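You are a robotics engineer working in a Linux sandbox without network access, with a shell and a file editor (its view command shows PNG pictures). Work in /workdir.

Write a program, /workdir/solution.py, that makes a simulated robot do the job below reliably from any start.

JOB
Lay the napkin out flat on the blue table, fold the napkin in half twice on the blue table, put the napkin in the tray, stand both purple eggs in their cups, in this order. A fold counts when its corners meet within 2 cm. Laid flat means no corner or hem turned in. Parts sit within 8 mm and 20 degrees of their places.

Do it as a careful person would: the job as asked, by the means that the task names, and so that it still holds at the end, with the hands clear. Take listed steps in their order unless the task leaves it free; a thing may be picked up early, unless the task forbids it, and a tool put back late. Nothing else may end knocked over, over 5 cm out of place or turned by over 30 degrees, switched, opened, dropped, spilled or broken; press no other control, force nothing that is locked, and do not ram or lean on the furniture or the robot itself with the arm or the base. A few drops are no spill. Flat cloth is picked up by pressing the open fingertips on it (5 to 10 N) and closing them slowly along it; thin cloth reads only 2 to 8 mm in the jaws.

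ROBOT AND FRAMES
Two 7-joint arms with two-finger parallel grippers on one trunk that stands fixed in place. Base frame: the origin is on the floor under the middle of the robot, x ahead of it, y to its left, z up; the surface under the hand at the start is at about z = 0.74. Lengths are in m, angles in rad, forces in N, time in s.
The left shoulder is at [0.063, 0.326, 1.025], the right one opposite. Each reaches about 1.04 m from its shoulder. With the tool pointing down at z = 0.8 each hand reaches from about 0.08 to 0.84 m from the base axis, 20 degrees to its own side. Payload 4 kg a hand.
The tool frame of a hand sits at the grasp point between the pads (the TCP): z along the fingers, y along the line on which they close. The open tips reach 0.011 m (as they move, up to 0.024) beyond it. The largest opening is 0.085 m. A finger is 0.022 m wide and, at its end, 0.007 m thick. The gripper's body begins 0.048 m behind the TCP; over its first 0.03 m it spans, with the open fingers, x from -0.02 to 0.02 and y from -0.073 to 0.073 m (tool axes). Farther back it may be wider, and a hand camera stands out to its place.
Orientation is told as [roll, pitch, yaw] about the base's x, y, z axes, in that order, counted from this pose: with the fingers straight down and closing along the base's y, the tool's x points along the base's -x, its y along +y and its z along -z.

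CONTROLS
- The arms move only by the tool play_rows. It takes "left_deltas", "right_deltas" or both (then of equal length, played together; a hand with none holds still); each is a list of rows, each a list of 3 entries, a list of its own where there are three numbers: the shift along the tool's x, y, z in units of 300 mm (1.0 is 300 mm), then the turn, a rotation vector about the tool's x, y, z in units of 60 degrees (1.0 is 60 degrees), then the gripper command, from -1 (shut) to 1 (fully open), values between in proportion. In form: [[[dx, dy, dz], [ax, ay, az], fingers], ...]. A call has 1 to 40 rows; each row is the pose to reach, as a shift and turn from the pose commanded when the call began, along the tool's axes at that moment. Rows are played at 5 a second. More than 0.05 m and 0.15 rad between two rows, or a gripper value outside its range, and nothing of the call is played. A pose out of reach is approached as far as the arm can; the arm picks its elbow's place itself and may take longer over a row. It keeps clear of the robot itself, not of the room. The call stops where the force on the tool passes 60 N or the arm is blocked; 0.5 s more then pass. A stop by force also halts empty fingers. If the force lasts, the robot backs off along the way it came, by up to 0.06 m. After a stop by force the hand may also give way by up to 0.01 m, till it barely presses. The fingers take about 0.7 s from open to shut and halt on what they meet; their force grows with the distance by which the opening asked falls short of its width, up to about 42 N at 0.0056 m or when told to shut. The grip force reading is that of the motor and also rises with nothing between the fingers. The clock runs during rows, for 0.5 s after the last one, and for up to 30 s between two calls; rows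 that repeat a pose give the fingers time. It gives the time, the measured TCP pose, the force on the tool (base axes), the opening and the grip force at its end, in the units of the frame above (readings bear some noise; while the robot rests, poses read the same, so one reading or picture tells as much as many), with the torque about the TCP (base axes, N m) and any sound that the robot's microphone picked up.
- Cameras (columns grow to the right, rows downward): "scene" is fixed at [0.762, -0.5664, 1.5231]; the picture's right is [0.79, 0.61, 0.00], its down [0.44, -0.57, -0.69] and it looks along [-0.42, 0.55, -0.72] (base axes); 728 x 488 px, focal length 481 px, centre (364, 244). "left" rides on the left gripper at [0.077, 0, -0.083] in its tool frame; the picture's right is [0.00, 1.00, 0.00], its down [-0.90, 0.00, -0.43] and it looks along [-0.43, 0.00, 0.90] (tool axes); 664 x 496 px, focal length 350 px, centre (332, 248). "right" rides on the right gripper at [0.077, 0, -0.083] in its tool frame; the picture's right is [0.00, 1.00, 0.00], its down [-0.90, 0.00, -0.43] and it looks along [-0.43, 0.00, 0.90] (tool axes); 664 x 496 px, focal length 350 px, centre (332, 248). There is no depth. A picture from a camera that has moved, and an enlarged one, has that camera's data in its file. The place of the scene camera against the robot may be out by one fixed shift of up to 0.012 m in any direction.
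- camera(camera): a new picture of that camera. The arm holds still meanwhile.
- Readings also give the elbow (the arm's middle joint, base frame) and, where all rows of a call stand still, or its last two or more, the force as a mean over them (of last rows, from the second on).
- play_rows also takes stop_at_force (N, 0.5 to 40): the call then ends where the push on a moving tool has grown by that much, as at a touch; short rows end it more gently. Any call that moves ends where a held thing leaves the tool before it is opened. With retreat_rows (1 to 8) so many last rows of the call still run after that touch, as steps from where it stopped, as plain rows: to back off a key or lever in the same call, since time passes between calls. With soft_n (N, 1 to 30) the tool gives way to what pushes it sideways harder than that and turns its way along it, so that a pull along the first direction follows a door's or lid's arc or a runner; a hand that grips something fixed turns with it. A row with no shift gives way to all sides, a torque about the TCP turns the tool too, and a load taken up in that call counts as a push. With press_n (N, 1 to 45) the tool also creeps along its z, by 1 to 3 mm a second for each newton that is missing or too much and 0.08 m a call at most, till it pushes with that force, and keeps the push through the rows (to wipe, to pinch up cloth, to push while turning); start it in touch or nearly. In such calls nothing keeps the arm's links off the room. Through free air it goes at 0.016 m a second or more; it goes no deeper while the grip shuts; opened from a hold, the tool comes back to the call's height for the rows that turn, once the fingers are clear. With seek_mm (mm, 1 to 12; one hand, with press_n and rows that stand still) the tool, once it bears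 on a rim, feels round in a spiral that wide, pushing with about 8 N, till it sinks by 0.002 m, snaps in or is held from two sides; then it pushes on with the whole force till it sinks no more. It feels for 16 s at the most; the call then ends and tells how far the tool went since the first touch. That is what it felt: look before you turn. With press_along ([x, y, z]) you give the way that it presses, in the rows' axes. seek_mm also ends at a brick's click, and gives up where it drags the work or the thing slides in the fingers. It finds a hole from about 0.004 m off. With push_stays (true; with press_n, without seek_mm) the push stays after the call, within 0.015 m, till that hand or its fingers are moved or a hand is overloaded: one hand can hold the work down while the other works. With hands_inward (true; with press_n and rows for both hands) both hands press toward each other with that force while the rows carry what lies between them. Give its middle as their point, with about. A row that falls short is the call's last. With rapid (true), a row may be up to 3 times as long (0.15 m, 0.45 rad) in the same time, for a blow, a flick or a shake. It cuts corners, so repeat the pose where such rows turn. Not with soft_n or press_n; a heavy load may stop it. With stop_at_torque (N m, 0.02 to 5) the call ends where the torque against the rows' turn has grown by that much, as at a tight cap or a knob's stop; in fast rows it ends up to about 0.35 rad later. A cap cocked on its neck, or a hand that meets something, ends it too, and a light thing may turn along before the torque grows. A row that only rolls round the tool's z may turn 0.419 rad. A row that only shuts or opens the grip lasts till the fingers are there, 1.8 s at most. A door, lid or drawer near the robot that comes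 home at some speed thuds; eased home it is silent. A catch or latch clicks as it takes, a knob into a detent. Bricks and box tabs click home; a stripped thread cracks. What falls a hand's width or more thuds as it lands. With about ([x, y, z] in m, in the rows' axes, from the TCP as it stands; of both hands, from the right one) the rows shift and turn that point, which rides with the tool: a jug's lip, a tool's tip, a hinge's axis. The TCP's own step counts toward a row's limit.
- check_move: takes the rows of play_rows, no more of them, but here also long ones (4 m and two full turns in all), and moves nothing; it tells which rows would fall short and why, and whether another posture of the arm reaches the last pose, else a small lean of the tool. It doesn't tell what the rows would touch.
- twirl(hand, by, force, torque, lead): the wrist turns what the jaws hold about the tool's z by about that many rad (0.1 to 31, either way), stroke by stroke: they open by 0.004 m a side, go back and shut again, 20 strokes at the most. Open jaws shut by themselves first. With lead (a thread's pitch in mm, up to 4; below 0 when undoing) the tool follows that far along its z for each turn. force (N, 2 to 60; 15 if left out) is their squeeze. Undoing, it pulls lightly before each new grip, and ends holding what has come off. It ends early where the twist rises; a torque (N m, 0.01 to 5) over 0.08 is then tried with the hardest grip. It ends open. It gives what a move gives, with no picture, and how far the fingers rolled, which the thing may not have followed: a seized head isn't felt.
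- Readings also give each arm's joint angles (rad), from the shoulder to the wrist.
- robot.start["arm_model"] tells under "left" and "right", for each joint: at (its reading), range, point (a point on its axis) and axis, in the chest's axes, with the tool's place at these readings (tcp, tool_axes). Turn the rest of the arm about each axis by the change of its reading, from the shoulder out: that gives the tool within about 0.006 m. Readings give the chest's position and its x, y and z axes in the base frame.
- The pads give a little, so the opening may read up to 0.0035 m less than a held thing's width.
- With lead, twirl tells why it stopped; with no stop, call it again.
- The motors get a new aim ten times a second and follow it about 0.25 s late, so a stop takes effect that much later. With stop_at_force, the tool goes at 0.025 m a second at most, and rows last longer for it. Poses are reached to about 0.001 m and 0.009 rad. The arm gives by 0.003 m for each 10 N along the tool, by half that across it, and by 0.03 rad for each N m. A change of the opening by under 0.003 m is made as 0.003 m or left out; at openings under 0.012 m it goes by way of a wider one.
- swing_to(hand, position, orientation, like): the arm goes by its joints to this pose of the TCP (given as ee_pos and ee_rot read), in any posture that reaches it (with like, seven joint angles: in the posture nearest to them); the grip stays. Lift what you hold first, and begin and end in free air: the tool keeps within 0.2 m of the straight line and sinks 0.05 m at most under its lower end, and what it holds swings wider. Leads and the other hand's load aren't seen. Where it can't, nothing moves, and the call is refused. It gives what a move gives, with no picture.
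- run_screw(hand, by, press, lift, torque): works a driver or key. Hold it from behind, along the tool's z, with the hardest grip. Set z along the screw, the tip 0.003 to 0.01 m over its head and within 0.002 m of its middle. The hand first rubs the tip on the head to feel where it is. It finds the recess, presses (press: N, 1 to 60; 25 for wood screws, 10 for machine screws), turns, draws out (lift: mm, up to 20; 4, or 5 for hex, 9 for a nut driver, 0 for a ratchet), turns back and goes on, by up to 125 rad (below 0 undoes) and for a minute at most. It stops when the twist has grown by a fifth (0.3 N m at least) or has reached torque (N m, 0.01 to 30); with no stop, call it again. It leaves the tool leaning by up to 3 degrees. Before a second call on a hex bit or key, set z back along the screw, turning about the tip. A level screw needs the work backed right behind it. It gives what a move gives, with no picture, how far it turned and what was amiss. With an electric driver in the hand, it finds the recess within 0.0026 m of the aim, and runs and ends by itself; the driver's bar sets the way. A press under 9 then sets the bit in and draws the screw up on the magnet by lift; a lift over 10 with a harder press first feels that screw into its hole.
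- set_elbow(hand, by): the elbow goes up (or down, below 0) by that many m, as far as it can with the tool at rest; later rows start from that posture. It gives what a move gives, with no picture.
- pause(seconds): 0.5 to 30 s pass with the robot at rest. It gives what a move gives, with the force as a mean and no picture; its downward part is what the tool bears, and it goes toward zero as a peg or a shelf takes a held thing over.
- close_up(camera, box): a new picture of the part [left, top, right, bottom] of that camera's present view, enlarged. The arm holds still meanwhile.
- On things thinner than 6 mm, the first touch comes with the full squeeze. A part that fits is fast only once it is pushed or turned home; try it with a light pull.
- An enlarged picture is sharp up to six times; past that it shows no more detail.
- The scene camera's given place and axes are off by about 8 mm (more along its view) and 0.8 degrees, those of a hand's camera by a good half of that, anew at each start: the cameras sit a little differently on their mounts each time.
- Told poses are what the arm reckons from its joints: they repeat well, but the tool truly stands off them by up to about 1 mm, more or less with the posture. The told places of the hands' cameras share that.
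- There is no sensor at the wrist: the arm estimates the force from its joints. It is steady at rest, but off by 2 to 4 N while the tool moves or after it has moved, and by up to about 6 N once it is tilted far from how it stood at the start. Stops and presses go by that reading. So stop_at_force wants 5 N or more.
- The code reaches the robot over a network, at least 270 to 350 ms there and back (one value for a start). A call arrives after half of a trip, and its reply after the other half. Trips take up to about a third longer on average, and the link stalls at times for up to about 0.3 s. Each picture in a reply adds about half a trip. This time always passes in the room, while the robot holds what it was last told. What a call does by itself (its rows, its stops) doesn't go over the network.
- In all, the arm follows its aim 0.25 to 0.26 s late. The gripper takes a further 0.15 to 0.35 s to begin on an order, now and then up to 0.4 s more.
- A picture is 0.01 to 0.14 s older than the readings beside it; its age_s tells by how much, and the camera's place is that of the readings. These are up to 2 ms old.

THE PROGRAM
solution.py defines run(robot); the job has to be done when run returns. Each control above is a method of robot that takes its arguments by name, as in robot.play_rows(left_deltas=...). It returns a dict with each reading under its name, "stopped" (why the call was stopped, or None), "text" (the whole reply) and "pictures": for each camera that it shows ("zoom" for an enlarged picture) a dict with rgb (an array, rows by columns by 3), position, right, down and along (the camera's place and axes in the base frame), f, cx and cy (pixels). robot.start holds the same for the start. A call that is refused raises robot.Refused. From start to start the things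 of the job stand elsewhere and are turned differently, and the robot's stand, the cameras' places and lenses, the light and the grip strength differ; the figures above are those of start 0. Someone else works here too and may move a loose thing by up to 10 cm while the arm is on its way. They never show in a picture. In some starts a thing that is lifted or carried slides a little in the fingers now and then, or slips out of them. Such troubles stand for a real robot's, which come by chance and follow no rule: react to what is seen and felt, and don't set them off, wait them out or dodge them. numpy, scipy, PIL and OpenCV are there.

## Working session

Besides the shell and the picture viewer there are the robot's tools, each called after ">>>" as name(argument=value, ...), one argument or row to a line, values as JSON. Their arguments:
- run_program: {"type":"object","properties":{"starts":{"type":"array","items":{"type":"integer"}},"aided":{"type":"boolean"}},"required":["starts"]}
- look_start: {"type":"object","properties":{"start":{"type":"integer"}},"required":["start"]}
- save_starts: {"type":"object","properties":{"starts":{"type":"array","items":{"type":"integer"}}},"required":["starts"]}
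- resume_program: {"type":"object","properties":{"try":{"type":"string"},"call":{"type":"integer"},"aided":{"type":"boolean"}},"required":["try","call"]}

Start 0 reads:
time: 0.0
left_ee_pos: [0.4801, 0.2555, 1.055]
left_ee_rot: [0.0, -0.001, 0.002]
left_wrist_force: [0.0, 0.0, 0.0]
left_moment: [0.0, 0.0, 0.0]
left_gripper_width: 0.0851
left_grasp_force: 0.1
left_joint angles: [2.461, -0.798, 1.459, 1.518, 0.799, 1.686, 2.21]
left_elbow: [0.2971, 0.5079, 1.3229]
right_ee_pos: [0.4816, -0.2514, 1.0426]
right_ee_rot: [0.0, 0.0, -0.002]
right_wrist_force: [0.0, 0.0, 0.0]
right_moment: [0.0, 0.0, 0.0]
right_gripper_width: 0.0851
right_grasp_force: 0.0
right_joint angles: [-0.559, 0.579, -1.253, 1.487, 0.55, 1.47, 2.44]
right_elbow: [0.2458, -0.457, 1.3799]
chest position: [-0.0001, 0.0001, 1.0248]
chest axes: [[1.0, 0.0004, 0.0], [-0.0004, 1.0, 0.0], [0.0, 0.0, 1.0]]
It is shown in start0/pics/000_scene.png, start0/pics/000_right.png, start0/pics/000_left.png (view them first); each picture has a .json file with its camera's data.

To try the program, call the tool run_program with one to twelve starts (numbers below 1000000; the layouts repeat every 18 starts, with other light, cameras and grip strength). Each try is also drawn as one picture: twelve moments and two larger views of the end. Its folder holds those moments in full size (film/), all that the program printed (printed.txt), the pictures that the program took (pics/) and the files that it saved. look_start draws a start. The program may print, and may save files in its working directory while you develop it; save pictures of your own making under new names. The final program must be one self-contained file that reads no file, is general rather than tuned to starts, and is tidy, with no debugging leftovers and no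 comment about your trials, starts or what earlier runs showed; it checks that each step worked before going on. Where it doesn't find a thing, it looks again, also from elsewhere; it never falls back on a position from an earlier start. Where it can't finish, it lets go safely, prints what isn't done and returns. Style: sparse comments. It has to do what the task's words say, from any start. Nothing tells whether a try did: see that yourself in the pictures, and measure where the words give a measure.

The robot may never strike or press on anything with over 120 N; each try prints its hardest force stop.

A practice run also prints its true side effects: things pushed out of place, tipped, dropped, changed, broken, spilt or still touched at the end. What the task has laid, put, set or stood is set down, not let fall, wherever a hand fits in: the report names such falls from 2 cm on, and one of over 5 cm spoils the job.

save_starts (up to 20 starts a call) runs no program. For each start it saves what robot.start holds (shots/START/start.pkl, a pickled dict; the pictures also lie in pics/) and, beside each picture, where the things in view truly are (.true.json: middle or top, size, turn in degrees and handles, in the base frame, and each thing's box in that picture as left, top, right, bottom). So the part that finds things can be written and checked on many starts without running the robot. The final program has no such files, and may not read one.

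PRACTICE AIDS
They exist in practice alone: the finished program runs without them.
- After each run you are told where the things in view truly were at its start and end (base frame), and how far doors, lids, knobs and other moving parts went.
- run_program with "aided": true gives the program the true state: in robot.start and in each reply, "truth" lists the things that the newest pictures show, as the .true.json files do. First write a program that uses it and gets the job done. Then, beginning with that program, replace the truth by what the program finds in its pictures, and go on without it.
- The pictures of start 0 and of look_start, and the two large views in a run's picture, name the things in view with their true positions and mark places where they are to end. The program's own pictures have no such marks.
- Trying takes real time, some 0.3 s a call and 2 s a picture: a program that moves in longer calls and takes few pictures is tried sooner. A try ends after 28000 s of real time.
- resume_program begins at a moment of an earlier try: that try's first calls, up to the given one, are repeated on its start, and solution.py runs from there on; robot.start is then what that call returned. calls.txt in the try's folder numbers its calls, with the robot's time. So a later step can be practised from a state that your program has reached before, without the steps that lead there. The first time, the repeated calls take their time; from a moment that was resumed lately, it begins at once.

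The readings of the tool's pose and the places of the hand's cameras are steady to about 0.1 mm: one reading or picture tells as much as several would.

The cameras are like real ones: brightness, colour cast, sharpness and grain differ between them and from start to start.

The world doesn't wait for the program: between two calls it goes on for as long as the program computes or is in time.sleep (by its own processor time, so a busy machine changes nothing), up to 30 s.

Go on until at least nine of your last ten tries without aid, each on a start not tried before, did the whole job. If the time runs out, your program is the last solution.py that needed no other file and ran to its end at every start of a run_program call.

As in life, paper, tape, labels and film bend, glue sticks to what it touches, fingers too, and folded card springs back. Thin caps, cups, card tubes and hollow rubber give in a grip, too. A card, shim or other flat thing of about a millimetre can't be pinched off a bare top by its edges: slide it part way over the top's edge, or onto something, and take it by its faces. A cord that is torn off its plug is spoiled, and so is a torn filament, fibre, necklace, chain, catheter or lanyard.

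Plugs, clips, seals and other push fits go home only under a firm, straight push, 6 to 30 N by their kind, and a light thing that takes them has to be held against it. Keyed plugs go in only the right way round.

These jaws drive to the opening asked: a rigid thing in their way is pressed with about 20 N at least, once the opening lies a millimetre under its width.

```bash
cd /workdir && ls -laR . | head -50 && cat start0/pics/*.json && nproc && free -g && python3 -V && python3 -c "import numpy, scipy, cv2, PIL; print(numpy.__version__, scipy.__version__, cv2.__version__, PIL.__version__)"
```

```text
.:
total 16
drwxr-xr-x  4 agent agent 4096 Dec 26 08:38 .
drwxr-xr-x 22 root  root  4096 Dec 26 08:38 ..
drwxr-xr-x  2 agent agent 4096 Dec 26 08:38 pics
drwxr-xr-x  3 agent agent 4096 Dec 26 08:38 start0

./pics:
total 8
drwxr-xr-x 2 agent agent 4096 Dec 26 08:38 .
drwxr-xr-x 4 agent agent 4096 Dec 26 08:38 ..

./start0:
total 12
drwxr-xr-x 3 agent agent 4096 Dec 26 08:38 .
drwxr-xr-x 4 agent agent 4096 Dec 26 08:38 ..
drwxr-xr-x 2 agent agent 4096 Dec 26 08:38 pics

./start0/pics:
total 1372
drwxr-xr-x 2 agent agent   4096 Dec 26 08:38 .
drwxr-xr-x 3 agent agent   4096 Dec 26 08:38 ..
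-rw-r--r-- 1 agent agent    194 Jan  1  1970 000_left.json
-rw-r--r-- 1 agent agent 389672 Jan  1  1970 000_left.png
-rw-r--r-- 1 agent agent    196 Jan  1  1970 000_right.json
-rw-r--r-- 1 agent agent 474372 Jan  1  1970 000_right.png
-rw-r--r-- 1 agent agent    197 Jan  1  1970 000_scene.json
-rw-r--r-- 1 agent agent 514466 Jan  1  1970 000_scene.png
{"position": [0.4028, 0.2565, 1.1392], "right": [-0.001, 1.0, 0.0005], "down": [0.9025, 0.0007, 0.4308], "along": [0.4308, 0.0009, -0.9025], "f": 350.0, "cx": 332.0, "cy": 248.0, "age_s": 0.045}{"position": [0.4048, -0.2513, 1.1248], "right": [0.0039, 1.0, 0.0007], "down": [0.9032, -0.0038, 0.4292], "along": [0.4292, -0.001, -0.9032], "f": 350.0, "cx": 332.0, "cy": 248.0, "age_s": 0.032}{"position": [0.762, -0.5664, 1.5231], "right": [0.7926, 0.6097, 0.0], "down": [0.4386, -0.5701, -0.6947], "along": [-0.4236, 0.5506, -0.7193], "f": 481.3, "cx": 364.0, "cy": 244.0, "age_s": 0.065}2
               total        used        free      shared  buff/cache   available
Mem:               3           0           3           0           0           3
Swap:              0           0           0
Python 3.13.15
2.3.5 1.16.1 4.12.0 12.3.0
```

View /workdir/start0/pics/000_scene.png

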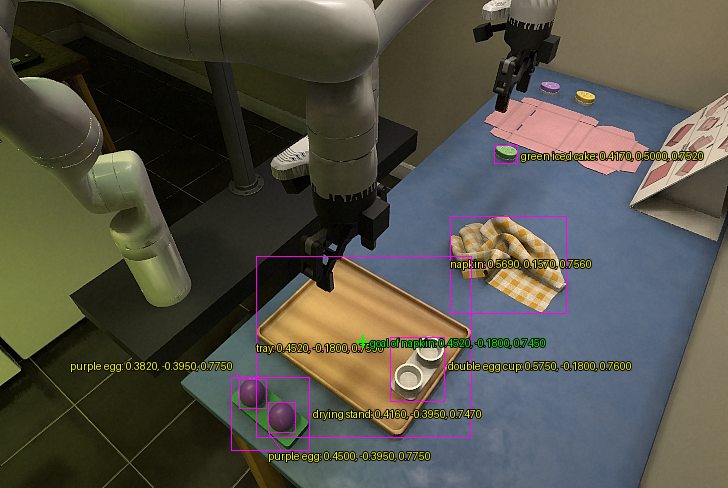

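View /workdir/start0/pics/000_right.png

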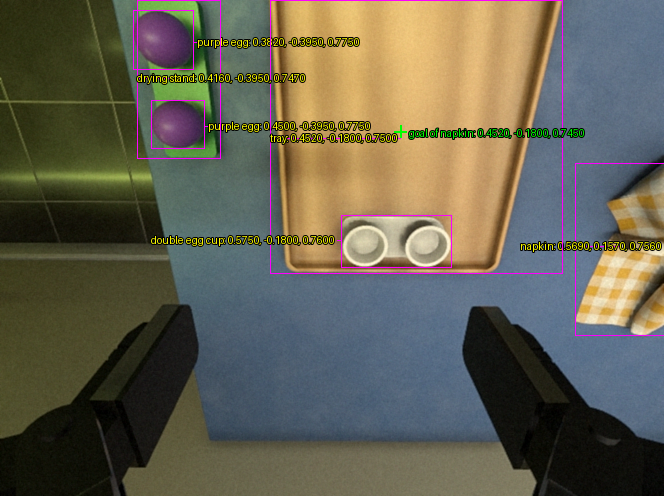

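View /workdir/start0/pics/000_left.png

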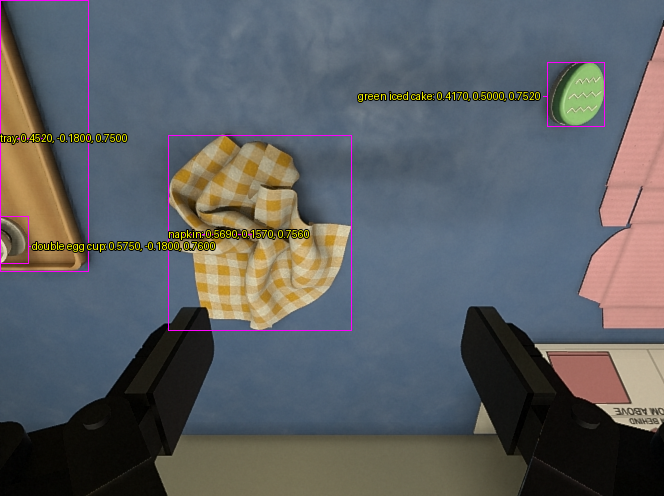

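>>> save_starts(
  starts=[0,1,2,3,4,5,6,7,8,9,10,11,12,13,14,15,16,17],
)

```text
shots/0: start.pkl, pics/000_scene.true.json, pics/000_right.true.json, pics/000_left.true.json
shots/1: start.pkl, pics/000_scene.true.json, pics/000_right.true.json, pics/000_left.true.json
shots/2: start.pkl, pics/000_scene.true.json, pics/000_right.true.json, pics/000_left.true.json
shots/3: start.pkl, pics/000_scene.true.json, pics/000_right.true.json, pics/000_left.true.json
shots/4: start.pkl, pics/000_scene.true.json, pics/000_right.true.json, pics/000_left.true.json
shots/5: start.pkl, pics/000_scene.true.json, pics/000_right.true.json, pics/000_left.true.json
shots/6: start.pkl, pics/000_scene.true.json, pics/000_right.true.json, pics/000_left.true.json
shots/7: start.pkl, pics/000_scene.true.json, pics/000_right.true.json, pics/000_left.true.json
shots/8: start.pkl, pics/000_scene.true.json, pics/000_right.true.json, pics/000_left.true.json
shots/9: start.pkl, pics/000_scene.true.json, pics/000_right.true.json, pics/000_left.true.json
shots/10: start.pkl, pics/000_scene.true.json, pics/000_right.true.json, pics/000_left.true.json
shots/11: start.pkl, pics/000_scene.true.json, pics/000_right.true.json, pics/000_left.true.json
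shots/12: start.pkl, pics/000_scene.true.json, pics/000_right.true.json, pics/000_left.true.json
shots/13: start.pkl, pics/000_scene.true.json, pics/000_right.true.json, pics/000_left.true.json
shots/14: start.pkl, pics/000_scene.true.json, pics/000_right.true.json, pics/000_left.true.json
shots/15: start.pkl, pics/000_scene.true.json, pics/000_right.true.json, pics/000_left.true.json
shots/16: start.pkl, pics/000_scene.true.json, pics/000_right.true.json, pics/000_left.true.json
shots/17: start.pkl, pics/000_scene.true.json, pics/000_right.true.json, pics/000_left.true.json
```

```bash
cd /workdir && ls -R shots/0 && cat shots/0/pics/000_scene.true.json && python3 -c "
import pickle
s=pickle.load(open('shots/0/start.pkl','rb'))
for k,v in s.items():
    if k=='pictures':
        for c,p in v.items(): print(c,{a:(b if a!='rgb' else b.shape) for a,b in p.items()})
    else: print(k,repr(v))
"
mkdir -p w && python3 -c "
from PIL import Image
for g in range(3):
    im=Image.new('RGB',(728*2,488*3))
    for i in range(6):
        im.paste(Image.open(f'shots/{g*6+i}/pics/000_scene.png'),((i%2)*728,(i//2)*488))
    im.save(f'w/scenes{g}.png')
"
```

```text
shots/0:
pics
start.pkl

shots/0/pics:
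000_left.json
000_left.png
000_left.true.json
000_right.json
000_right.png
000_right.true.json
000_scene.json
000_scene.png
000_scene.true.json
{"time_s": 0.0, "things": [{"name": "napkin", "centre": [0.569, 0.157, 0.756], "corners": [[0.464, 0.123, 0.749], [0.7, 0.075, 0.741], [0.671, 0.231, 0.741], [0.565, 0.277, 0.741]], "top_z": 0.798, "own_corners": [[0.532, 0.149, 0.741], [0.465, 0.186, 0.754], [0.565, 0.277, 0.741], [0.7, 0.075, 0.741]], "lies_open": 0.31, "box": [450, 216, 566, 313]}, {"name": "blue table", "top": [0.597, 0.298, 0.74], "size": [1.476, 0.68], "yaw": 90.0}, {"name": "breakfast tray", "top": [0.452, -0.18, 0.745], "size": [0.238, 0.318], "yaw": -90.0}, {"name": "purple egg", "centre": [0.382, -0.395, 0.775], "size": [0.043, 0.043, 0.055], "yaw": 90.0, "tilt": 0, "foot_top_z": [0.747, 0.803], "box": [239, 379, 266, 408]}, {"name": "purple egg", "centre": [0.45, -0.395, 0.775], "size": [0.043, 0.043, 0.055], "yaw": 90.0, "tilt": 0, "foot_top_z": [0.747, 0.803], "box": [268, 402, 295, 432]}, {"name": "tray", "centre": [0.452, -0.18, 0.75], "size": [0.25, 0.33, 0.02], "yaw": -90.0, "tilt": 0, "foot_top_z": [0.74, 0.76], "box": [256, 256, 471, 437]}, {"name": "double egg cup", "centre": [0.575, -0.18, 0.76], "size": [0.12, 0.052, 0.03], "yaw": 90.0, "tilt": 0, "foot_top_z": [0.745, 0.775], "box": [390, 337, 444, 401]}, {"name": "drying stand", "centre": [0.416, -0.395, 0.747], "size": [0.136, 0.052, 0.014], "yaw": 180.0, "tilt": 0, "foot_top_z": [0.74, 0.754], "box": [231, 377, 309, 450]}, {"name": "green iced cake", "centre": [0.417, 0.5, 0.752], "size": [0.059, 0.043, 0.025], "yaw": -175.0, "tilt": 0, "foot_top_z": [0.74, 0.765], "box": [494, 145, 517, 163]}]}stopped None
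text 'time: 0.0\nleft_ee_pos: [0.4801, 0.2555, 1.055]\nleft_ee_rot: [0.0, -0.001, 0.002]\nleft_wrist_force: [0.0, 0.0, 0.0]\nleft_moment: [0.0, 0.0, 0.0]\nleft_gripper_width: 0.0851\nleft_grasp_force: 0.1\nleft_joint angles: [2.461, -0.798, 1.459, 1.518, 0.799, 1.686, 2.21]\nleft_elbow: [0.2971, 0.5079, 1.3229]\nright_ee_pos: [0.4816, -0.2514, 1.0426]\nright_ee_rot: [0.0, 0.0, -0.002]\nright_wrist_force: [0.0, 0.0, 0.0]\nright_moment: [0.0, 0.0, 0.0]\nright_gripper_width: 0.0851\nright_grasp_force: 0.0\nright_joint angles: [-0.559, 0.579, -1.253, 1.487, 0.55, 1.47, 2.44]\nright_elbow: [0.2458, -0.457, 1.3799]\nchest position: [-0.0001, 0.0001, 1.0248]\nchest axes: [[1.0, 0.0004, 0.0], [-0.0004, 1.0, 0.0], [0.0, 0.0, 1.0]]'
time 0.0
left_ee_pos [0.4801, 0.2555, 1.055]
left_ee_rot [0.0, -0.001, 0.002]
left_wrist_force [0.0, 0.0, 0.0]
left_moment [0.0, 0.0, 0.0]
left_gripper_width 0.0851
left_grasp_force 0.1
left_joint angles [2.461, -0.798, 1.459, 1.518, 0.799, 1.686, 2.21]
left_elbow [0.2971, 0.5079, 1.3229]
right_ee_pos [0.4816, -0.2514, 1.0426]
right_ee_rot [0.0, 0.0, -0.002]
right_wrist_force [0.0, 0.0, 0.0]
right_moment [0.0, 0.0, 0.0]
right_gripper_width 0.0851
right_grasp_force 0.0
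right_joint angles [-0.559, 0.579, -1.253, 1.487, 0.55, 1.47, 2.44]
right_elbow [0.2458, -0.457, 1.3799]
chest position [-0.0001, 0.0001, 1.0248]
chest axes [[1.0, 0.0004, 0.0], [-0.0004, 1.0, 0.0], [0.0, 0.0, 1.0]]
scene {'position': array([ 0.762 , -0.5664,  1.5231]), 'right': array([0.7926, 0.6097, 0.    ]), 'down': array([ 0.4386, -0.5701, -0.6947]), 'along': array([-0.4236,  0.5506, -0.7193]), 'f': 481.3, 'cx': 364.0, 'cy': 244.0, 'age_s': 0.065, 'rgb': (488, 728, 3)}
right {'position': array([ 0.4048, -0.2513,  1.1248]), 'right': array([3.9e-03, 1.0e+00, 7.0e-04]), 'down': array([ 0.9032, -0.0038,  0.4292]), 'along': array([ 0.4292, -0.001 , -0.9032]), 'f': 350.0, 'cx': 332.0, 'cy': 248.0, 'age_s': 0.032, 'rgb': (496, 664, 3)}
left {'position': array([0.4028, 0.2565, 1.1392]), 'right': array([-1.e-03,  1.e+00,  5.e-04]), 'down': array([9.025e-01, 7.000e-04, 4.308e-01]), 'along': array([ 4.308e-01,  9.000e-04, -9.025e-01]), 'f': 350.0, 'cx': 332.0, 'cy': 248.0, 'age_s': 0.045, 'rgb': (496, 664, 3)}
arm_model {'left': {'at': [2.46004, -0.79744, 1.45875, 1.51861, 0.79884, 1.68616, 2.20924], 'range': [[-3.05433, 3.05433], [-2.19911, 2.19911], [-3.05433, 3.05433], [0.03491, 2.53073], [-3.05433, 3.05433], [-2.04204, 2.04204], [-3.05433, 3.05433]], 'point': [[0.06, 0.33, -0.1284], [0.0634, 0.3258, 0.0], [0.1843, 0.4157, 0.147], [0.2973, 0.5083, 0.2985], [0.4172, 0.3401, 0.3272], [0.4799, 0.2556, 0.3396], [0.48, 0.2554, 0.1721]], 'axis': [[0.0, 0.0, -1.0], [0.6299, -0.7766, 0.0], [0.5557, 0.4508, 0.6986], [0.6096, 0.3504, -0.7111], [0.5935, -0.7964, 0.1163], [0.8018, 0.5976, 0.0008], [0.0014, -0.0006, -1.0]], 'slides': [False, False, False, False, False, False, False], 'tcp': [0.4802, 0.2553, 0.0301], 'tool_axes': [[-1.0, -0.0021, -0.0014], [-0.0021, 1.0, -0.0006], [0.0014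, -0.0006, -1.0]]}, 'right': {'at': [-0.55816, 0.57858, -1.25245, 1.48754, 0.54943, 1.47044, 2.43945], 'range': [[-3.05433, 3.05433], [-2.19911, 2.19911], [-3.05433, 3.05433], [0.03491, 2.53073], [-3.05433, 3.05433], [-2.04204, 2.04204], [-3.05433, 3.05433]], 'point': [[0.06, -0.33, -0.1284], [0.0572, -0.3346, 0.0], [0.1514, -0.4009, 0.1761], [0.2457, -0.4575, 0.3556], [0.4012, -0.3196, 0.3379], [0.4817, -0.2516, 0.3272], [0.4815, -0.2516, 0.1597]], 'axis': [[0.0, 0.0, 1.0], [0.5296, 0.8482, 0.0], [-0.4639, 0.2896, -0.8372], [-0.5086, 0.6867, 0.5194], [-0.7614, -0.6403, 0.1009], [-0.6436, 0.7653, -0.0002], [0.0004, 0.0006, 1.0]], 'slides': [False, False, False, False, False, False, False], 'tcp': [0.4815, -0.2517, 0.0177], 'tool_axes': [[-1.0, 0.0029, 0.0004], [0.0029, 1.0, -0.0006], [-0.0004, -0.0006, -1.0]]}}
```

View /workdir/w/scenes0.png

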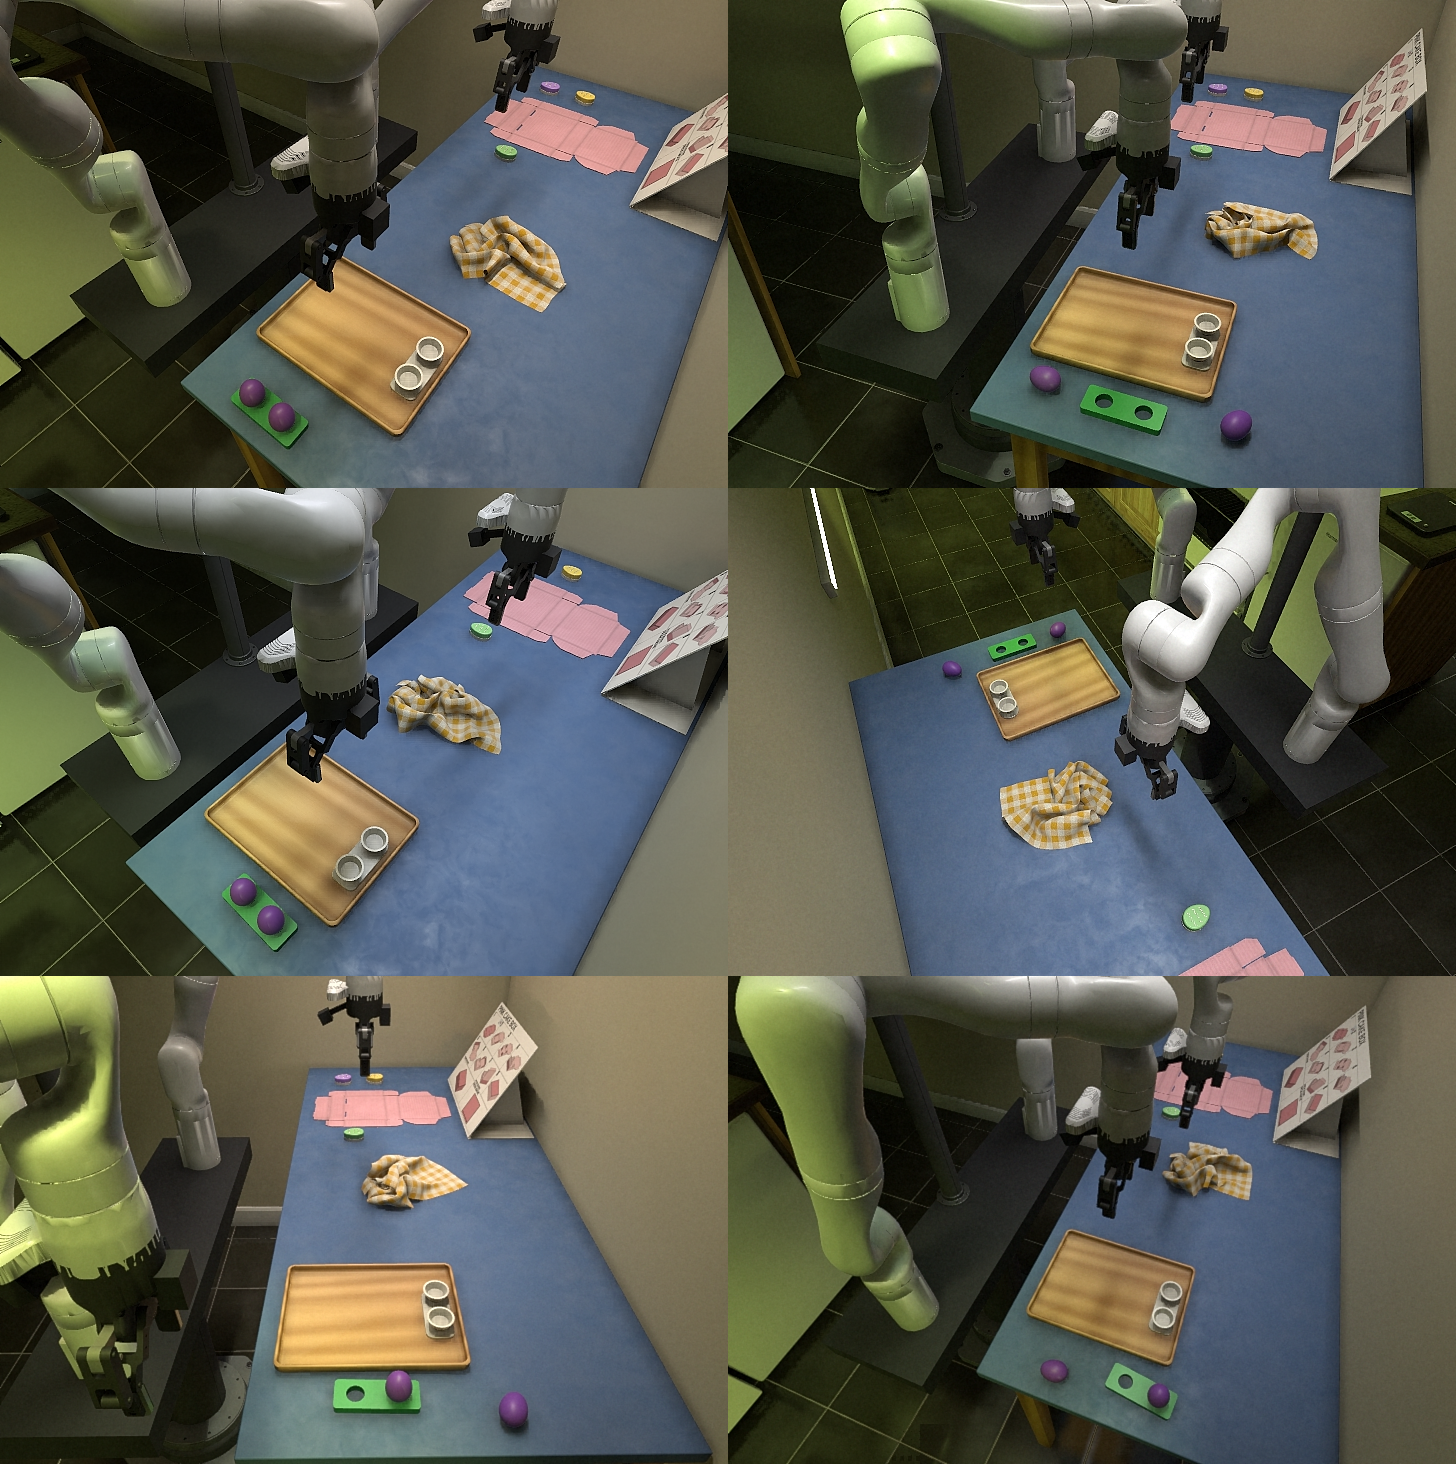

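View /workdir/w/scenes1.png

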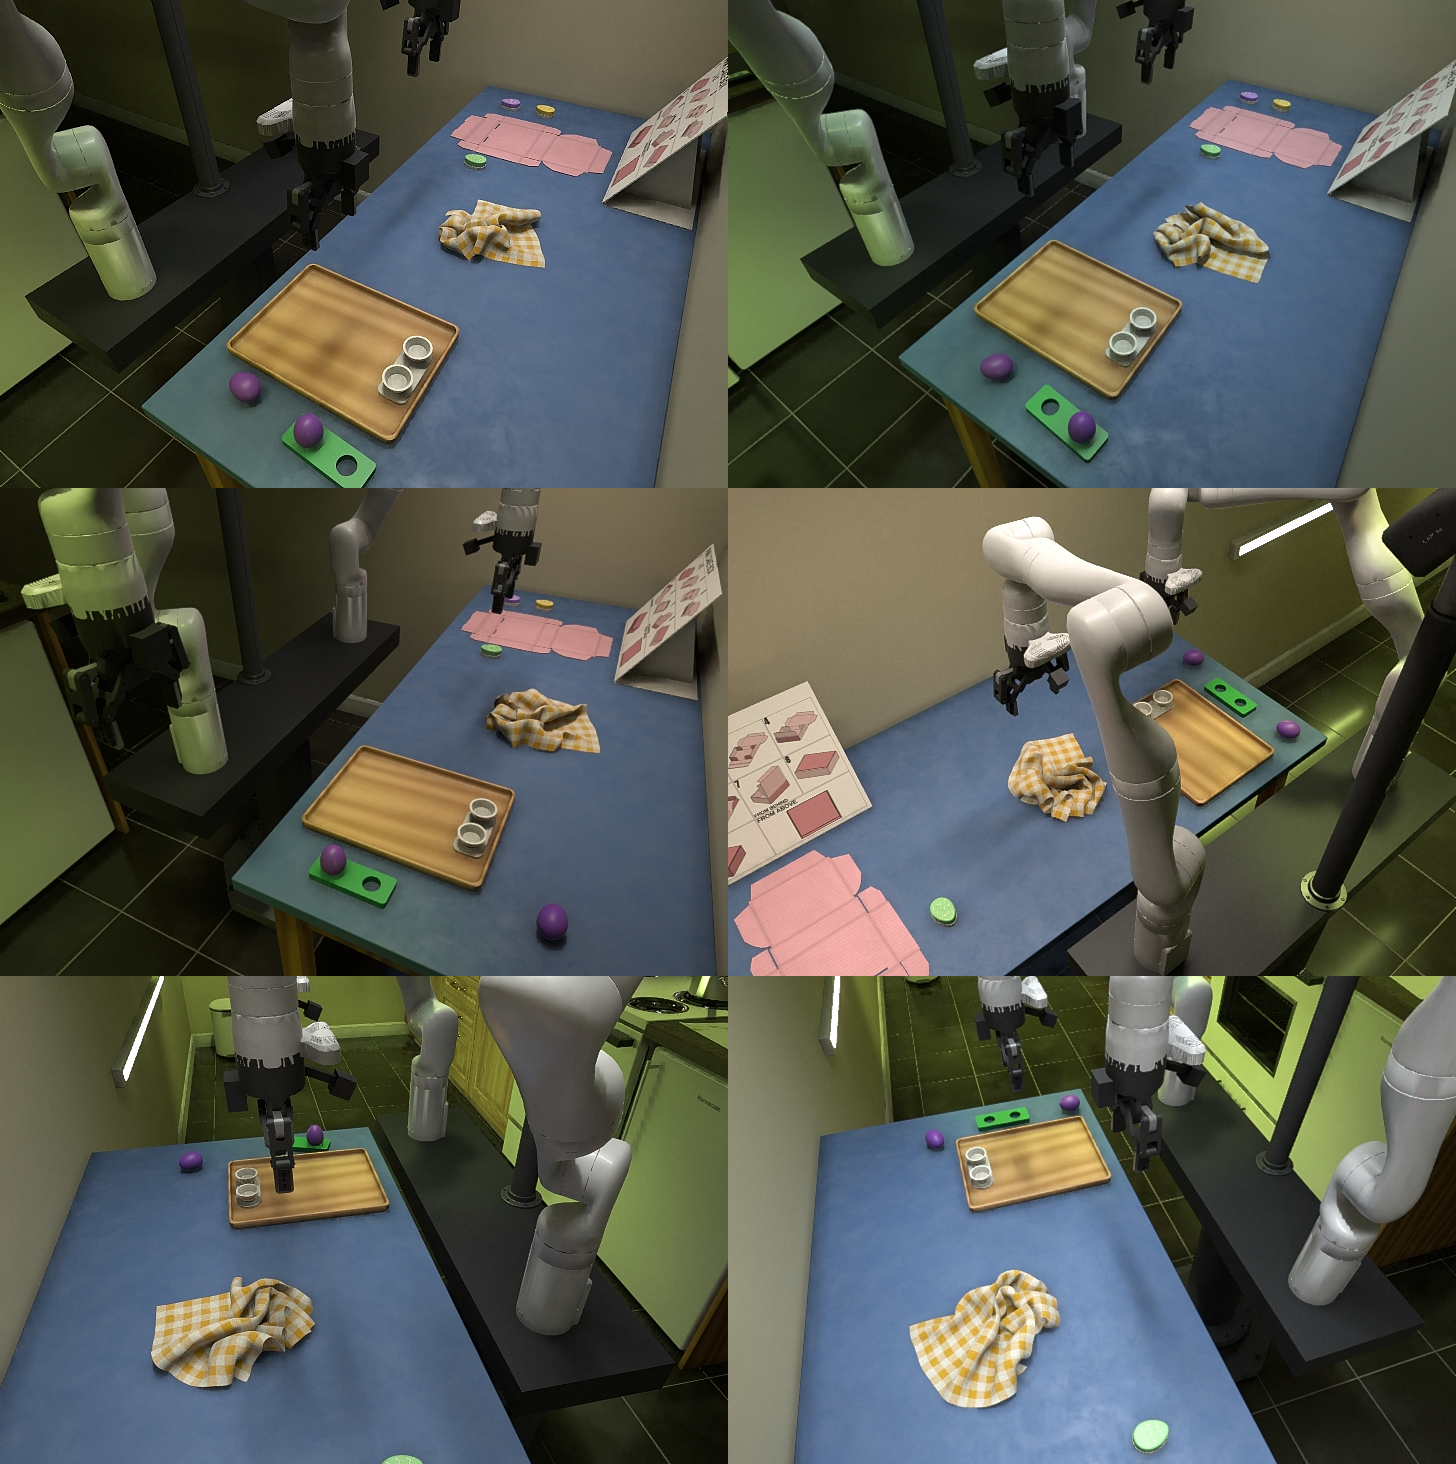

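View /workdir/w/scenes2.png

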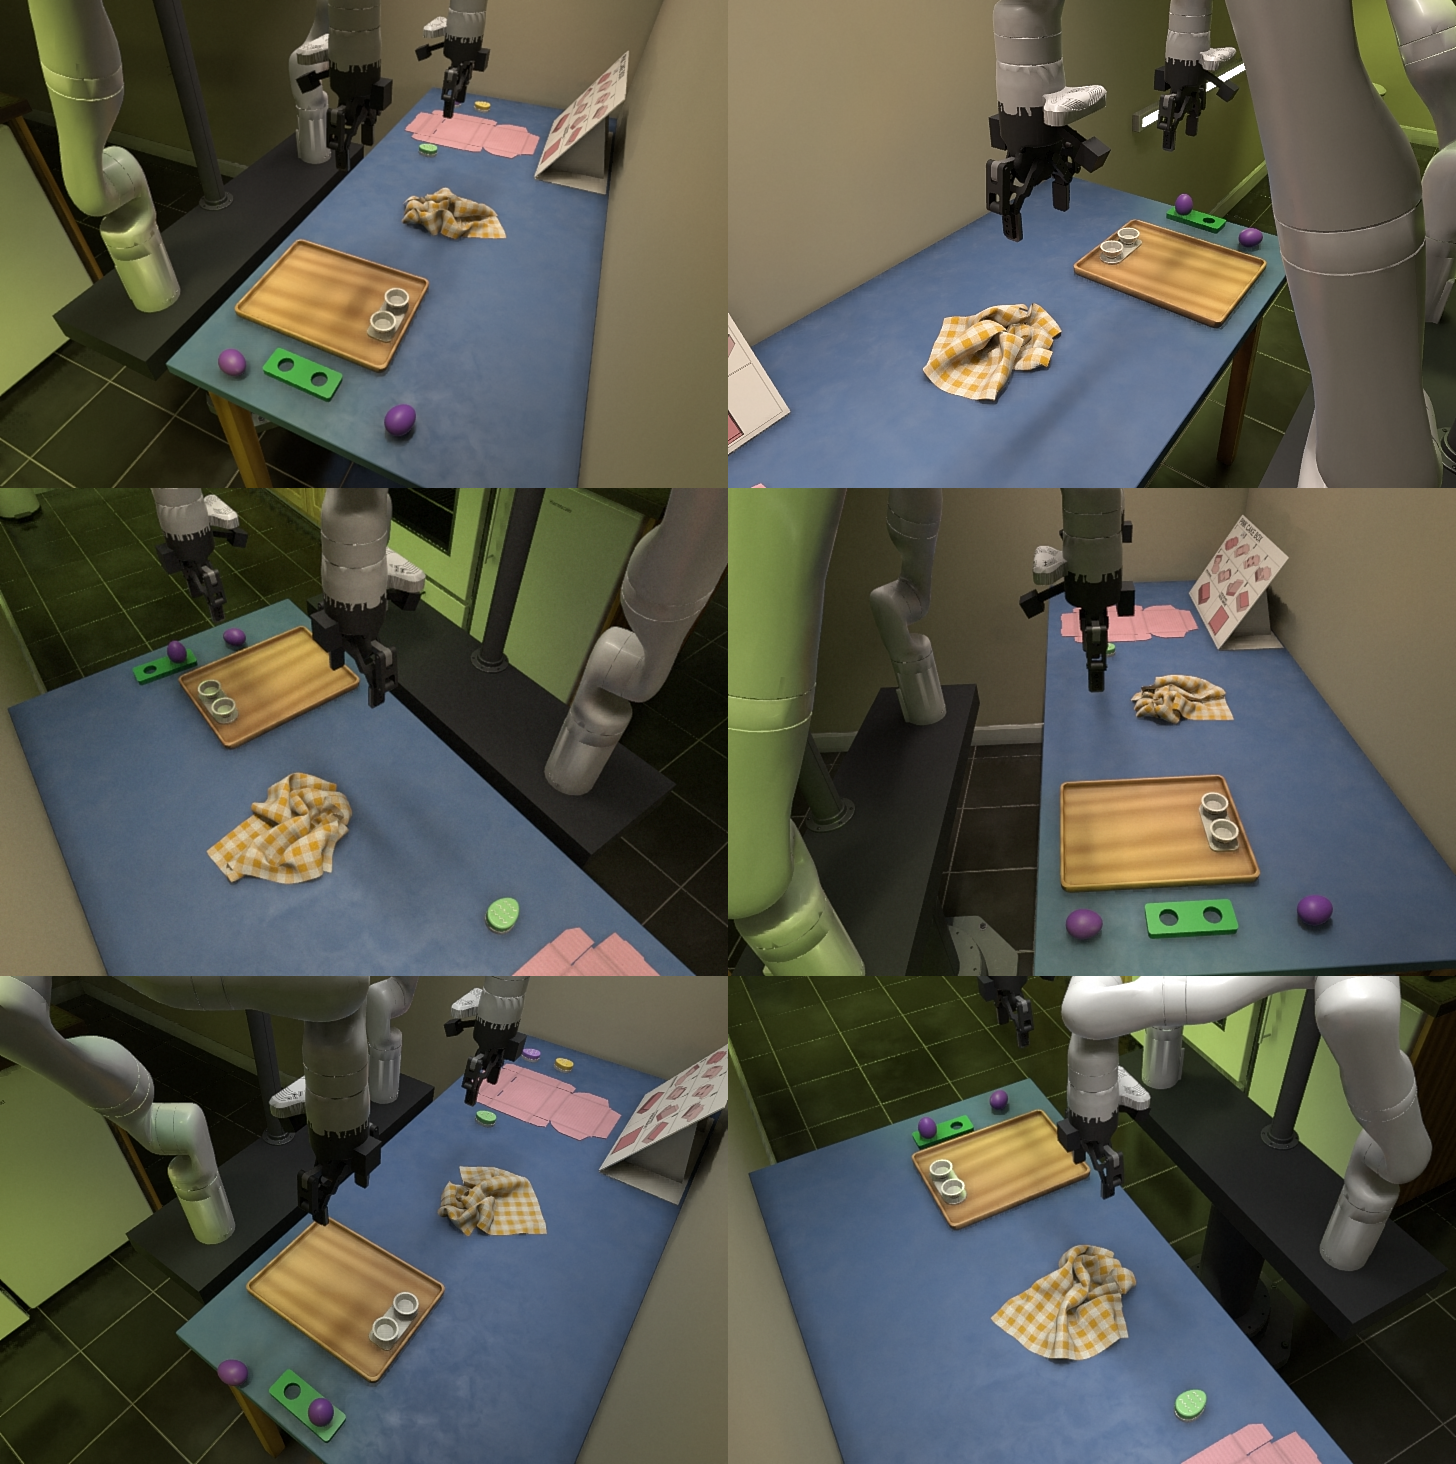

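```bash
cd /workdir && python3 -c "
import json,pickle
for s in range(18):
    seen={}
    for c in ['scene','left','right']:
        for t in json.load(open(f'shots/{s}/pics/000_{c}.true.json'))['things']:
            seen[(t['name'],str(t.get('centre',t.get('top'))))]=t
    st=pickle.load(open(f'shots/{s}/start.pkl','rb'))
    print('---',s,st['left_ee_pos'],st['right_ee_pos'],st['chest position'], [round(st['pictures'][c]['f']) for c in ['scene','left','right']])
    for k,t in seen.items():
        n=t['name']
        if n=='napkin': print('  nap',t['centre'],t['own_corners'],t['lies_open'])
        elif n=='blue table': print('  tab',t['top'],t['yaw'],end='')
        elif n=='breakfast tray': pass
        elif 'cake' in n and 'green' not in n: pass
        else: print('  ',n[:10],t.get('centre'),t.get('yaw'),t.get('tilt') or '',end=';')
    print()
"
```

```text
--- 0 [0.4801, 0.2555, 1.055] [0.4816, -0.2514, 1.0426] [-0.0001, 0.0001, 1.0248] [481, 350, 350]
  nap [0.569, 0.157, 0.756] [[0.532, 0.149, 0.741], [0.465, 0.186, 0.754], [0.565, 0.277, 0.741], [0.7, 0.075, 0.741]] 0.31
  tab [0.597, 0.298, 0.74] 90.0   purple egg [0.382, -0.395, 0.775] 90.0 ;   purple egg [0.45, -0.395, 0.775] 90.0 ;   tray [0.452, -0.18, 0.75] -90.0 ;   double egg [0.575, -0.18, 0.76] 90.0 ;   drying sta [0.416, -0.395, 0.747] 180.0 ;   green iced [0.417, 0.5, 0.752] -175.0 ;
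--- 1 [0.4424, 0.1261, 1.0763] [0.4612, -0.2881, 1.0274] [0.0, -0.0, 1.025] [660, 350, 350]
  nap [0.592, 0.152, 0.757] [[0.576, 0.114, 0.741], [0.488, 0.175, 0.751], [0.522, 0.257, 0.741], [0.732, 0.102, 0.741]] 0.31
  tab [0.597, 0.248, 0.74] 90.0   purple egg [0.346, -0.41, 0.761] 173.0 90;   purple egg [0.666, -0.392, 0.761] 59.0 90;   tray [0.452, -0.23, 0.75] -90.0 ;   double egg [0.575, -0.23, 0.76] 90.0 ;   drying sta [0.487, -0.415, 0.747] -180.0 ;
--- 2 [0.5073, 0.195, 1.0418] [0.489, -0.2384, 1.0464] [-0.0, 0.0001, 1.0246] [479, 350, 350]
  nap [0.42, 0.152, 0.759] [[0.364, 0.134, 0.741], [0.317, 0.146, 0.758], [0.375, 0.243, 0.741], [0.597, 0.137, 0.741]] 0.29
  tab [0.547, 0.248, 0.74] 90.0   purple egg [0.417, -0.407, 0.775] 88.0 ;   purple egg [0.484, -0.41, 0.775] 88.0 ;   double egg [0.525, -0.23, 0.76] 90.0 ;   tray [0.402, -0.23, 0.75] -90.0 ;   drying sta [0.451, -0.408, 0.747] 178.0 ;   green iced [0.367, 0.45, 0.752] -175.0 ;
--- 3 [0.5342, 0.3342, 0.9941] [0.5033, -0.2056, 1.0513] [-0.0, 0.0, 1.0246] [441, 350, 350]
  nap [0.646, 0.212, 0.756] [[0.609, 0.199, 0.741], [0.552, 0.261, 0.751], [0.631, 0.321, 0.741], [0.769, 0.108, 0.742]] 0.32
  tab [0.697, 0.348, 0.74] 90.0   purple egg [0.442, -0.31, 0.761] -150.0 90;   purple egg [0.77, -0.296, 0.761] 133.0 90;   tray [0.552, -0.13, 0.75] -90.0 ;   green iced [0.517, 0.55, 0.752] -175.0 ;   drying sta [0.587, -0.315, 0.747] -180.0 ;   double egg [0.675, -0.13, 0.76] 90.0 ;
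--- 4 [0.4969, 0.22, 1.0526] [0.2953, -0.586, 1.0833] [0.0, 0.0, 1.0246] [520, 350, 350]
  nap [0.582, 0.204, 0.757] [[0.572, 0.151, 0.74], [0.495, 0.159, 0.745], [0.527, 0.286, 0.742], [0.756, 0.202, 0.743]] 0.34
  tab [0.647, 0.248, 0.74] 90.0   purple egg [0.715, -0.438, 0.761] 69.0 90;   purple egg [0.542, -0.405, 0.775] 88.0 ;   green iced [0.467, 0.45, 0.752] -175.0 ;   drying sta [0.508, -0.404, 0.747] 178.0 ;
--- 5 [0.4972, 0.2192, 1.0171] [0.441, -0.1301, 1.0849] [-0.0, -0.0, 1.0247] [416, 350, 350]
  nap [0.564, 0.33, 0.757] [[0.537, 0.293, 0.741], [0.465, 0.333, 0.766], [0.503, 0.449, 0.741], [0.707, 0.273, 0.741]] 0.32
  tab [0.597, 0.348, 0.74] 90.0   purple egg [0.4, -0.347, 0.761] -173.0 90;   purple egg [0.607, -0.322, 0.775] 83.0 ;   tray [0.452, -0.13, 0.75] -90.0 ;   double egg [0.575, -0.13, 0.76] 90.0 ;   drying sta [0.573, -0.318, 0.747] 173.0 ;   green iced [0.417, 0.55, 0.752] -175.0 ;
--- 6 [0.4214, 0.1839, 1.0889] [0.4909, -0.2335, 1.0029] [0.0001, -0.0, 1.0248] [484, 350, 350]
  nap [0.6, 0.177, 0.758] [[0.583, 0.143, 0.74], [0.505, 0.174, 0.763], [0.535, 0.305, 0.741], [0.743, 0.147, 0.741]] 0.31
  tab [0.647, 0.248, 0.74] 90.0   purple egg [0.56, -0.408, 0.775] 86.0 ;   purple egg [0.426, -0.396, 0.761] 177.0 90;   tray [0.502, -0.23, 0.75] -90.0 ;   double egg [0.625, -0.23, 0.76] 90.0 ;   drying sta [0.594, -0.41, 0.747] 176.0 ;   green iced [0.467, 0.45, 0.752] -175.0 ;
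--- 7 [0.4389, 0.1351, 1.0829] [0.4777, -0.2602, 1.0686] [0.0002, -0.0002, 1.0248] [463, 350, 350]
  nap [0.612, 0.094, 0.756] [[0.587, 0.067, 0.741], [0.505, 0.114, 0.745], [0.572, 0.199, 0.743], [0.76, 0.044, 0.741]] 0.32
  tab [0.647, 0.248, 0.74] 90.0   purple egg [0.47, -0.421, 0.761] -141.0 90;   purple egg [0.656, -0.428, 0.775] 85.0 ;   tray [0.502, -0.23, 0.75] -90.0 ;   double egg [0.625, -0.23, 0.76] 90.0 ;   drying sta [0.622, -0.425, 0.747] 175.0 ;
--- 8 [0.5307, 0.1167, 1.0146] [0.2754, -0.6016, 1.0807] [-0.0001, -0.0, 1.0249] [519, 350, 350]
  nap [0.644, 0.104, 0.758] [[0.614, 0.079, 0.741], [0.556, 0.111, 0.785], [0.623, 0.203, 0.741], [0.796, 0.065, 0.741]] 0.34
  tab [0.647, 0.198, 0.74] 90.0   purple egg [0.443, -0.467, 0.775] 90.0 ;   purple egg [0.778, -0.415, 0.761] 90.0 90;   green iced [0.467, 0.4, 0.752] -175.0 ;   drying sta [0.477, -0.467, 0.747] -180.0 ;
--- 9 [0.4503, 0.3029, 1.0714] [0.5355, -0.0907, 0.9928] [0.0002, 0.0001, 1.0248] [670, 350, 350]
  nap [0.484, 0.236, 0.755] [[0.448, 0.221, 0.741], [0.393, 0.289, 0.745], [0.506, 0.329, 0.741], [0.594, 0.114, 0.741]] 0.32
  tab [0.547, 0.398, 0.74] 90.0   purple egg [0.264, -0.277, 0.761] 26.0 90;   purple egg [0.595, -0.292, 0.761] 42.0 90;   double egg [0.525, -0.08, 0.76] 90.0 ;   tray [0.402, -0.08, 0.75] -90.0 ;   drying sta [0.437, -0.265, 0.747] -180.0 ;   green iced [0.367, 0.6, 0.752] -175.0 ;
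--- 10 [0.4653, 0.2805, 1.0492] [0.4502, -0.0927, 1.0327] [-0.0001, 0.0, 1.0246] [534, 350, 350]
  nap [0.544, 0.262, 0.756] [[0.505, 0.252, 0.741], [0.444, 0.294, 0.748], [0.549, 0.364, 0.741], [0.69, 0.181, 0.743]] 0.33
  tab [0.547, 0.348, 0.74] 90.0   purple egg [0.353, -0.31, 0.775] 70.0 ;   purple egg [0.65, -0.268, 0.761] 25.0 90;   double egg [0.525, -0.13, 0.76] 90.0 ;   tray [0.402, -0.13, 0.75] -90.0 ;   drying sta [0.385, -0.322, 0.747] 160.0 ;   green iced [0.367, 0.55, 0.752] -175.0 ;
--- 11 [0.4111, 0.2051, 1.0843] [0.5201, -0.1547, 1.0073] [-0.0, -0.0001, 1.0247] [491, 350, 350]
  nap [0.651, 0.239, 0.758] [[0.611, 0.213, 0.74], [0.546, 0.241, 0.747], [0.625, 0.327, 0.741], [0.813, 0.186, 0.741]] 0.35
   purple egg [0.714, -0.316, 0.761] 108.0 90;   purple egg [0.354, -0.361, 0.761] -4.0 90;   tray [0.502, -0.18, 0.75] -90.0 ;   double egg [0.625, -0.18, 0.76] 90.0 ;   drying sta [0.537, -0.365, 0.747] -180.0 ;   green iced [0.467, 0.5, 0.752] -175.0 ;
--- 12 [0.504, 0.2025, 1.0365] [0.4362, -0.145, 1.0787] [-0.0001, 0.0002, 1.0249] [451, 350, 350]
  nap [0.517, 0.199, 0.758] [[0.492, 0.151, 0.741], [0.405, 0.19, 0.751], [0.485, 0.29, 0.74], [0.679, 0.183, 0.741]] 0.3
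  tab [0.547, 0.298, 0.74] 90.0   purple egg [0.627, -0.377, 0.761] 65.0 90;   purple egg [0.32, -0.406, 0.761] -14.0 90;   tray [0.402, -0.18, 0.75] -90.0 ;   double egg [0.525, -0.18, 0.76] 90.0 ;   drying sta [0.437, -0.365, 0.747] -180.0 ;   green iced [0.367, 0.5, 0.752] -175.0 ;
--- 13 [0.476, 0.2621, 1.0775] [0.5081, -0.1919, 1.0306] [0.0001, 0.0, 1.0249] [577, 350, 350]
  nap [0.632, 0.196, 0.759] [[0.617, 0.162, 0.74], [0.539, 0.171, 0.757], [0.574, 0.299, 0.741], [0.743, 0.216, 0.741]] 0.29
  tab [0.647, 0.298, 0.74] 90.0   purple egg [0.402, -0.371, 0.761] -127.0 90;   purple egg [0.586, -0.406, 0.775] 89.0 ;   tray [0.502, -0.18, 0.75] -90.0 ;   double egg [0.625, -0.18, 0.76] 90.0 ;   drying sta [0.552, -0.405, 0.747] 179.0 ;   green iced [0.467, 0.5, 0.752] -175.0 ;
--- 14 [0.4333, 0.1539, 1.0615] [0.4974, -0.2188, 1.0023] [-0.0, -0.0001, 1.0247] [521, 350, 350]
  nap [0.544, 0.125, 0.756] [[0.512, 0.098, 0.747], [0.439, 0.131, 0.744], [0.541, 0.23, 0.741], [0.693, 0.072, 0.741]] 0.29
  tab [0.547, 0.248, 0.74] 90.0   purple egg [0.536, -0.415, 0.775] 86.0 ;   purple egg [0.398, -0.406, 0.761] -51.0 90;   double egg [0.525, -0.23, 0.76] 90.0 ;   tray [0.402, -0.23, 0.75] -90.0 ;   drying sta [0.57, -0.418, 0.747] 176.0 ;   green iced [0.367, 0.45, 0.752] -175.0 ;
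--- 15 [0.5033, 0.374, 1.0447] [0.4543, -0.0713, 1.087] [0.0001, -0.0002, 1.0248] [508, 350, 350]
  nap [0.662, 0.328, 0.759] [[0.63, 0.313, 0.741], [0.563, 0.351, 0.741], [0.654, 0.423, 0.741], [0.798, 0.253, 0.741]] 0.28
  tab [0.697, 0.398, 0.74] 90.0   purple egg [0.423, -0.273, 0.761] 0.0 90;   purple egg [0.777, -0.271, 0.761] 17.0 90;   tray [0.552, -0.08, 0.75] -90.0 ;   green iced [0.517, 0.6, 0.752] -175.0 ;   double egg [0.675, -0.08, 0.76] 90.0 ;   drying sta [0.587, -0.265, 0.747] -180.0 ;
--- 16 [0.448, 0.1031, 1.0391] [0.4388, -0.3204, 1.0778] [-0.0001, -0.0, 1.0247] [464, 350, 350]
  nap [0.508, 0.108, 0.756] [[0.49, 0.077, 0.74], [0.428, 0.056, 0.745], [0.402, 0.193, 0.741], [0.671, 0.116, 0.742]] 0.36
  tab [0.547, 0.198, 0.74] 90.0   purple egg [0.355, -0.54, 0.761] -165.0 90;   purple egg [0.527, -0.501, 0.775] 89.0 ;   double egg [0.525, -0.28, 0.76] 90.0 ;   tray [0.402, -0.28, 0.75] -90.0 ;   drying sta [0.493, -0.5, 0.747] 179.0 ;   green iced [0.367, 0.4, 0.752] -175.0 ;
--- 17 [0.5254, 0.1391, 1.0263] [0.4755, -0.2625, 1.053] [0.0, -0.0001, 1.0247] [670, 350, 350]
  nap [0.564, 0.164, 0.757] [[0.535, 0.14, 0.741], [0.455, 0.169, 0.751], [0.535, 0.283, 0.741], [0.733, 0.122, 0.741]] 0.34
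  tab [0.697, 0.248, 0.74] 90.0   purple egg [0.463, -0.431, 0.761] -137.0 90;   purple egg [0.654, -0.402, 0.775] 89.0 ;   tray [0.552, -0.23, 0.75] -90.0 ;   double egg [0.675, -0.23, 0.76] 90.0 ;   drying sta [0.62, -0.402, 0.747] 179.0 ;   green iced [0.517, 0.45, 0.752] -175.0 ;
```

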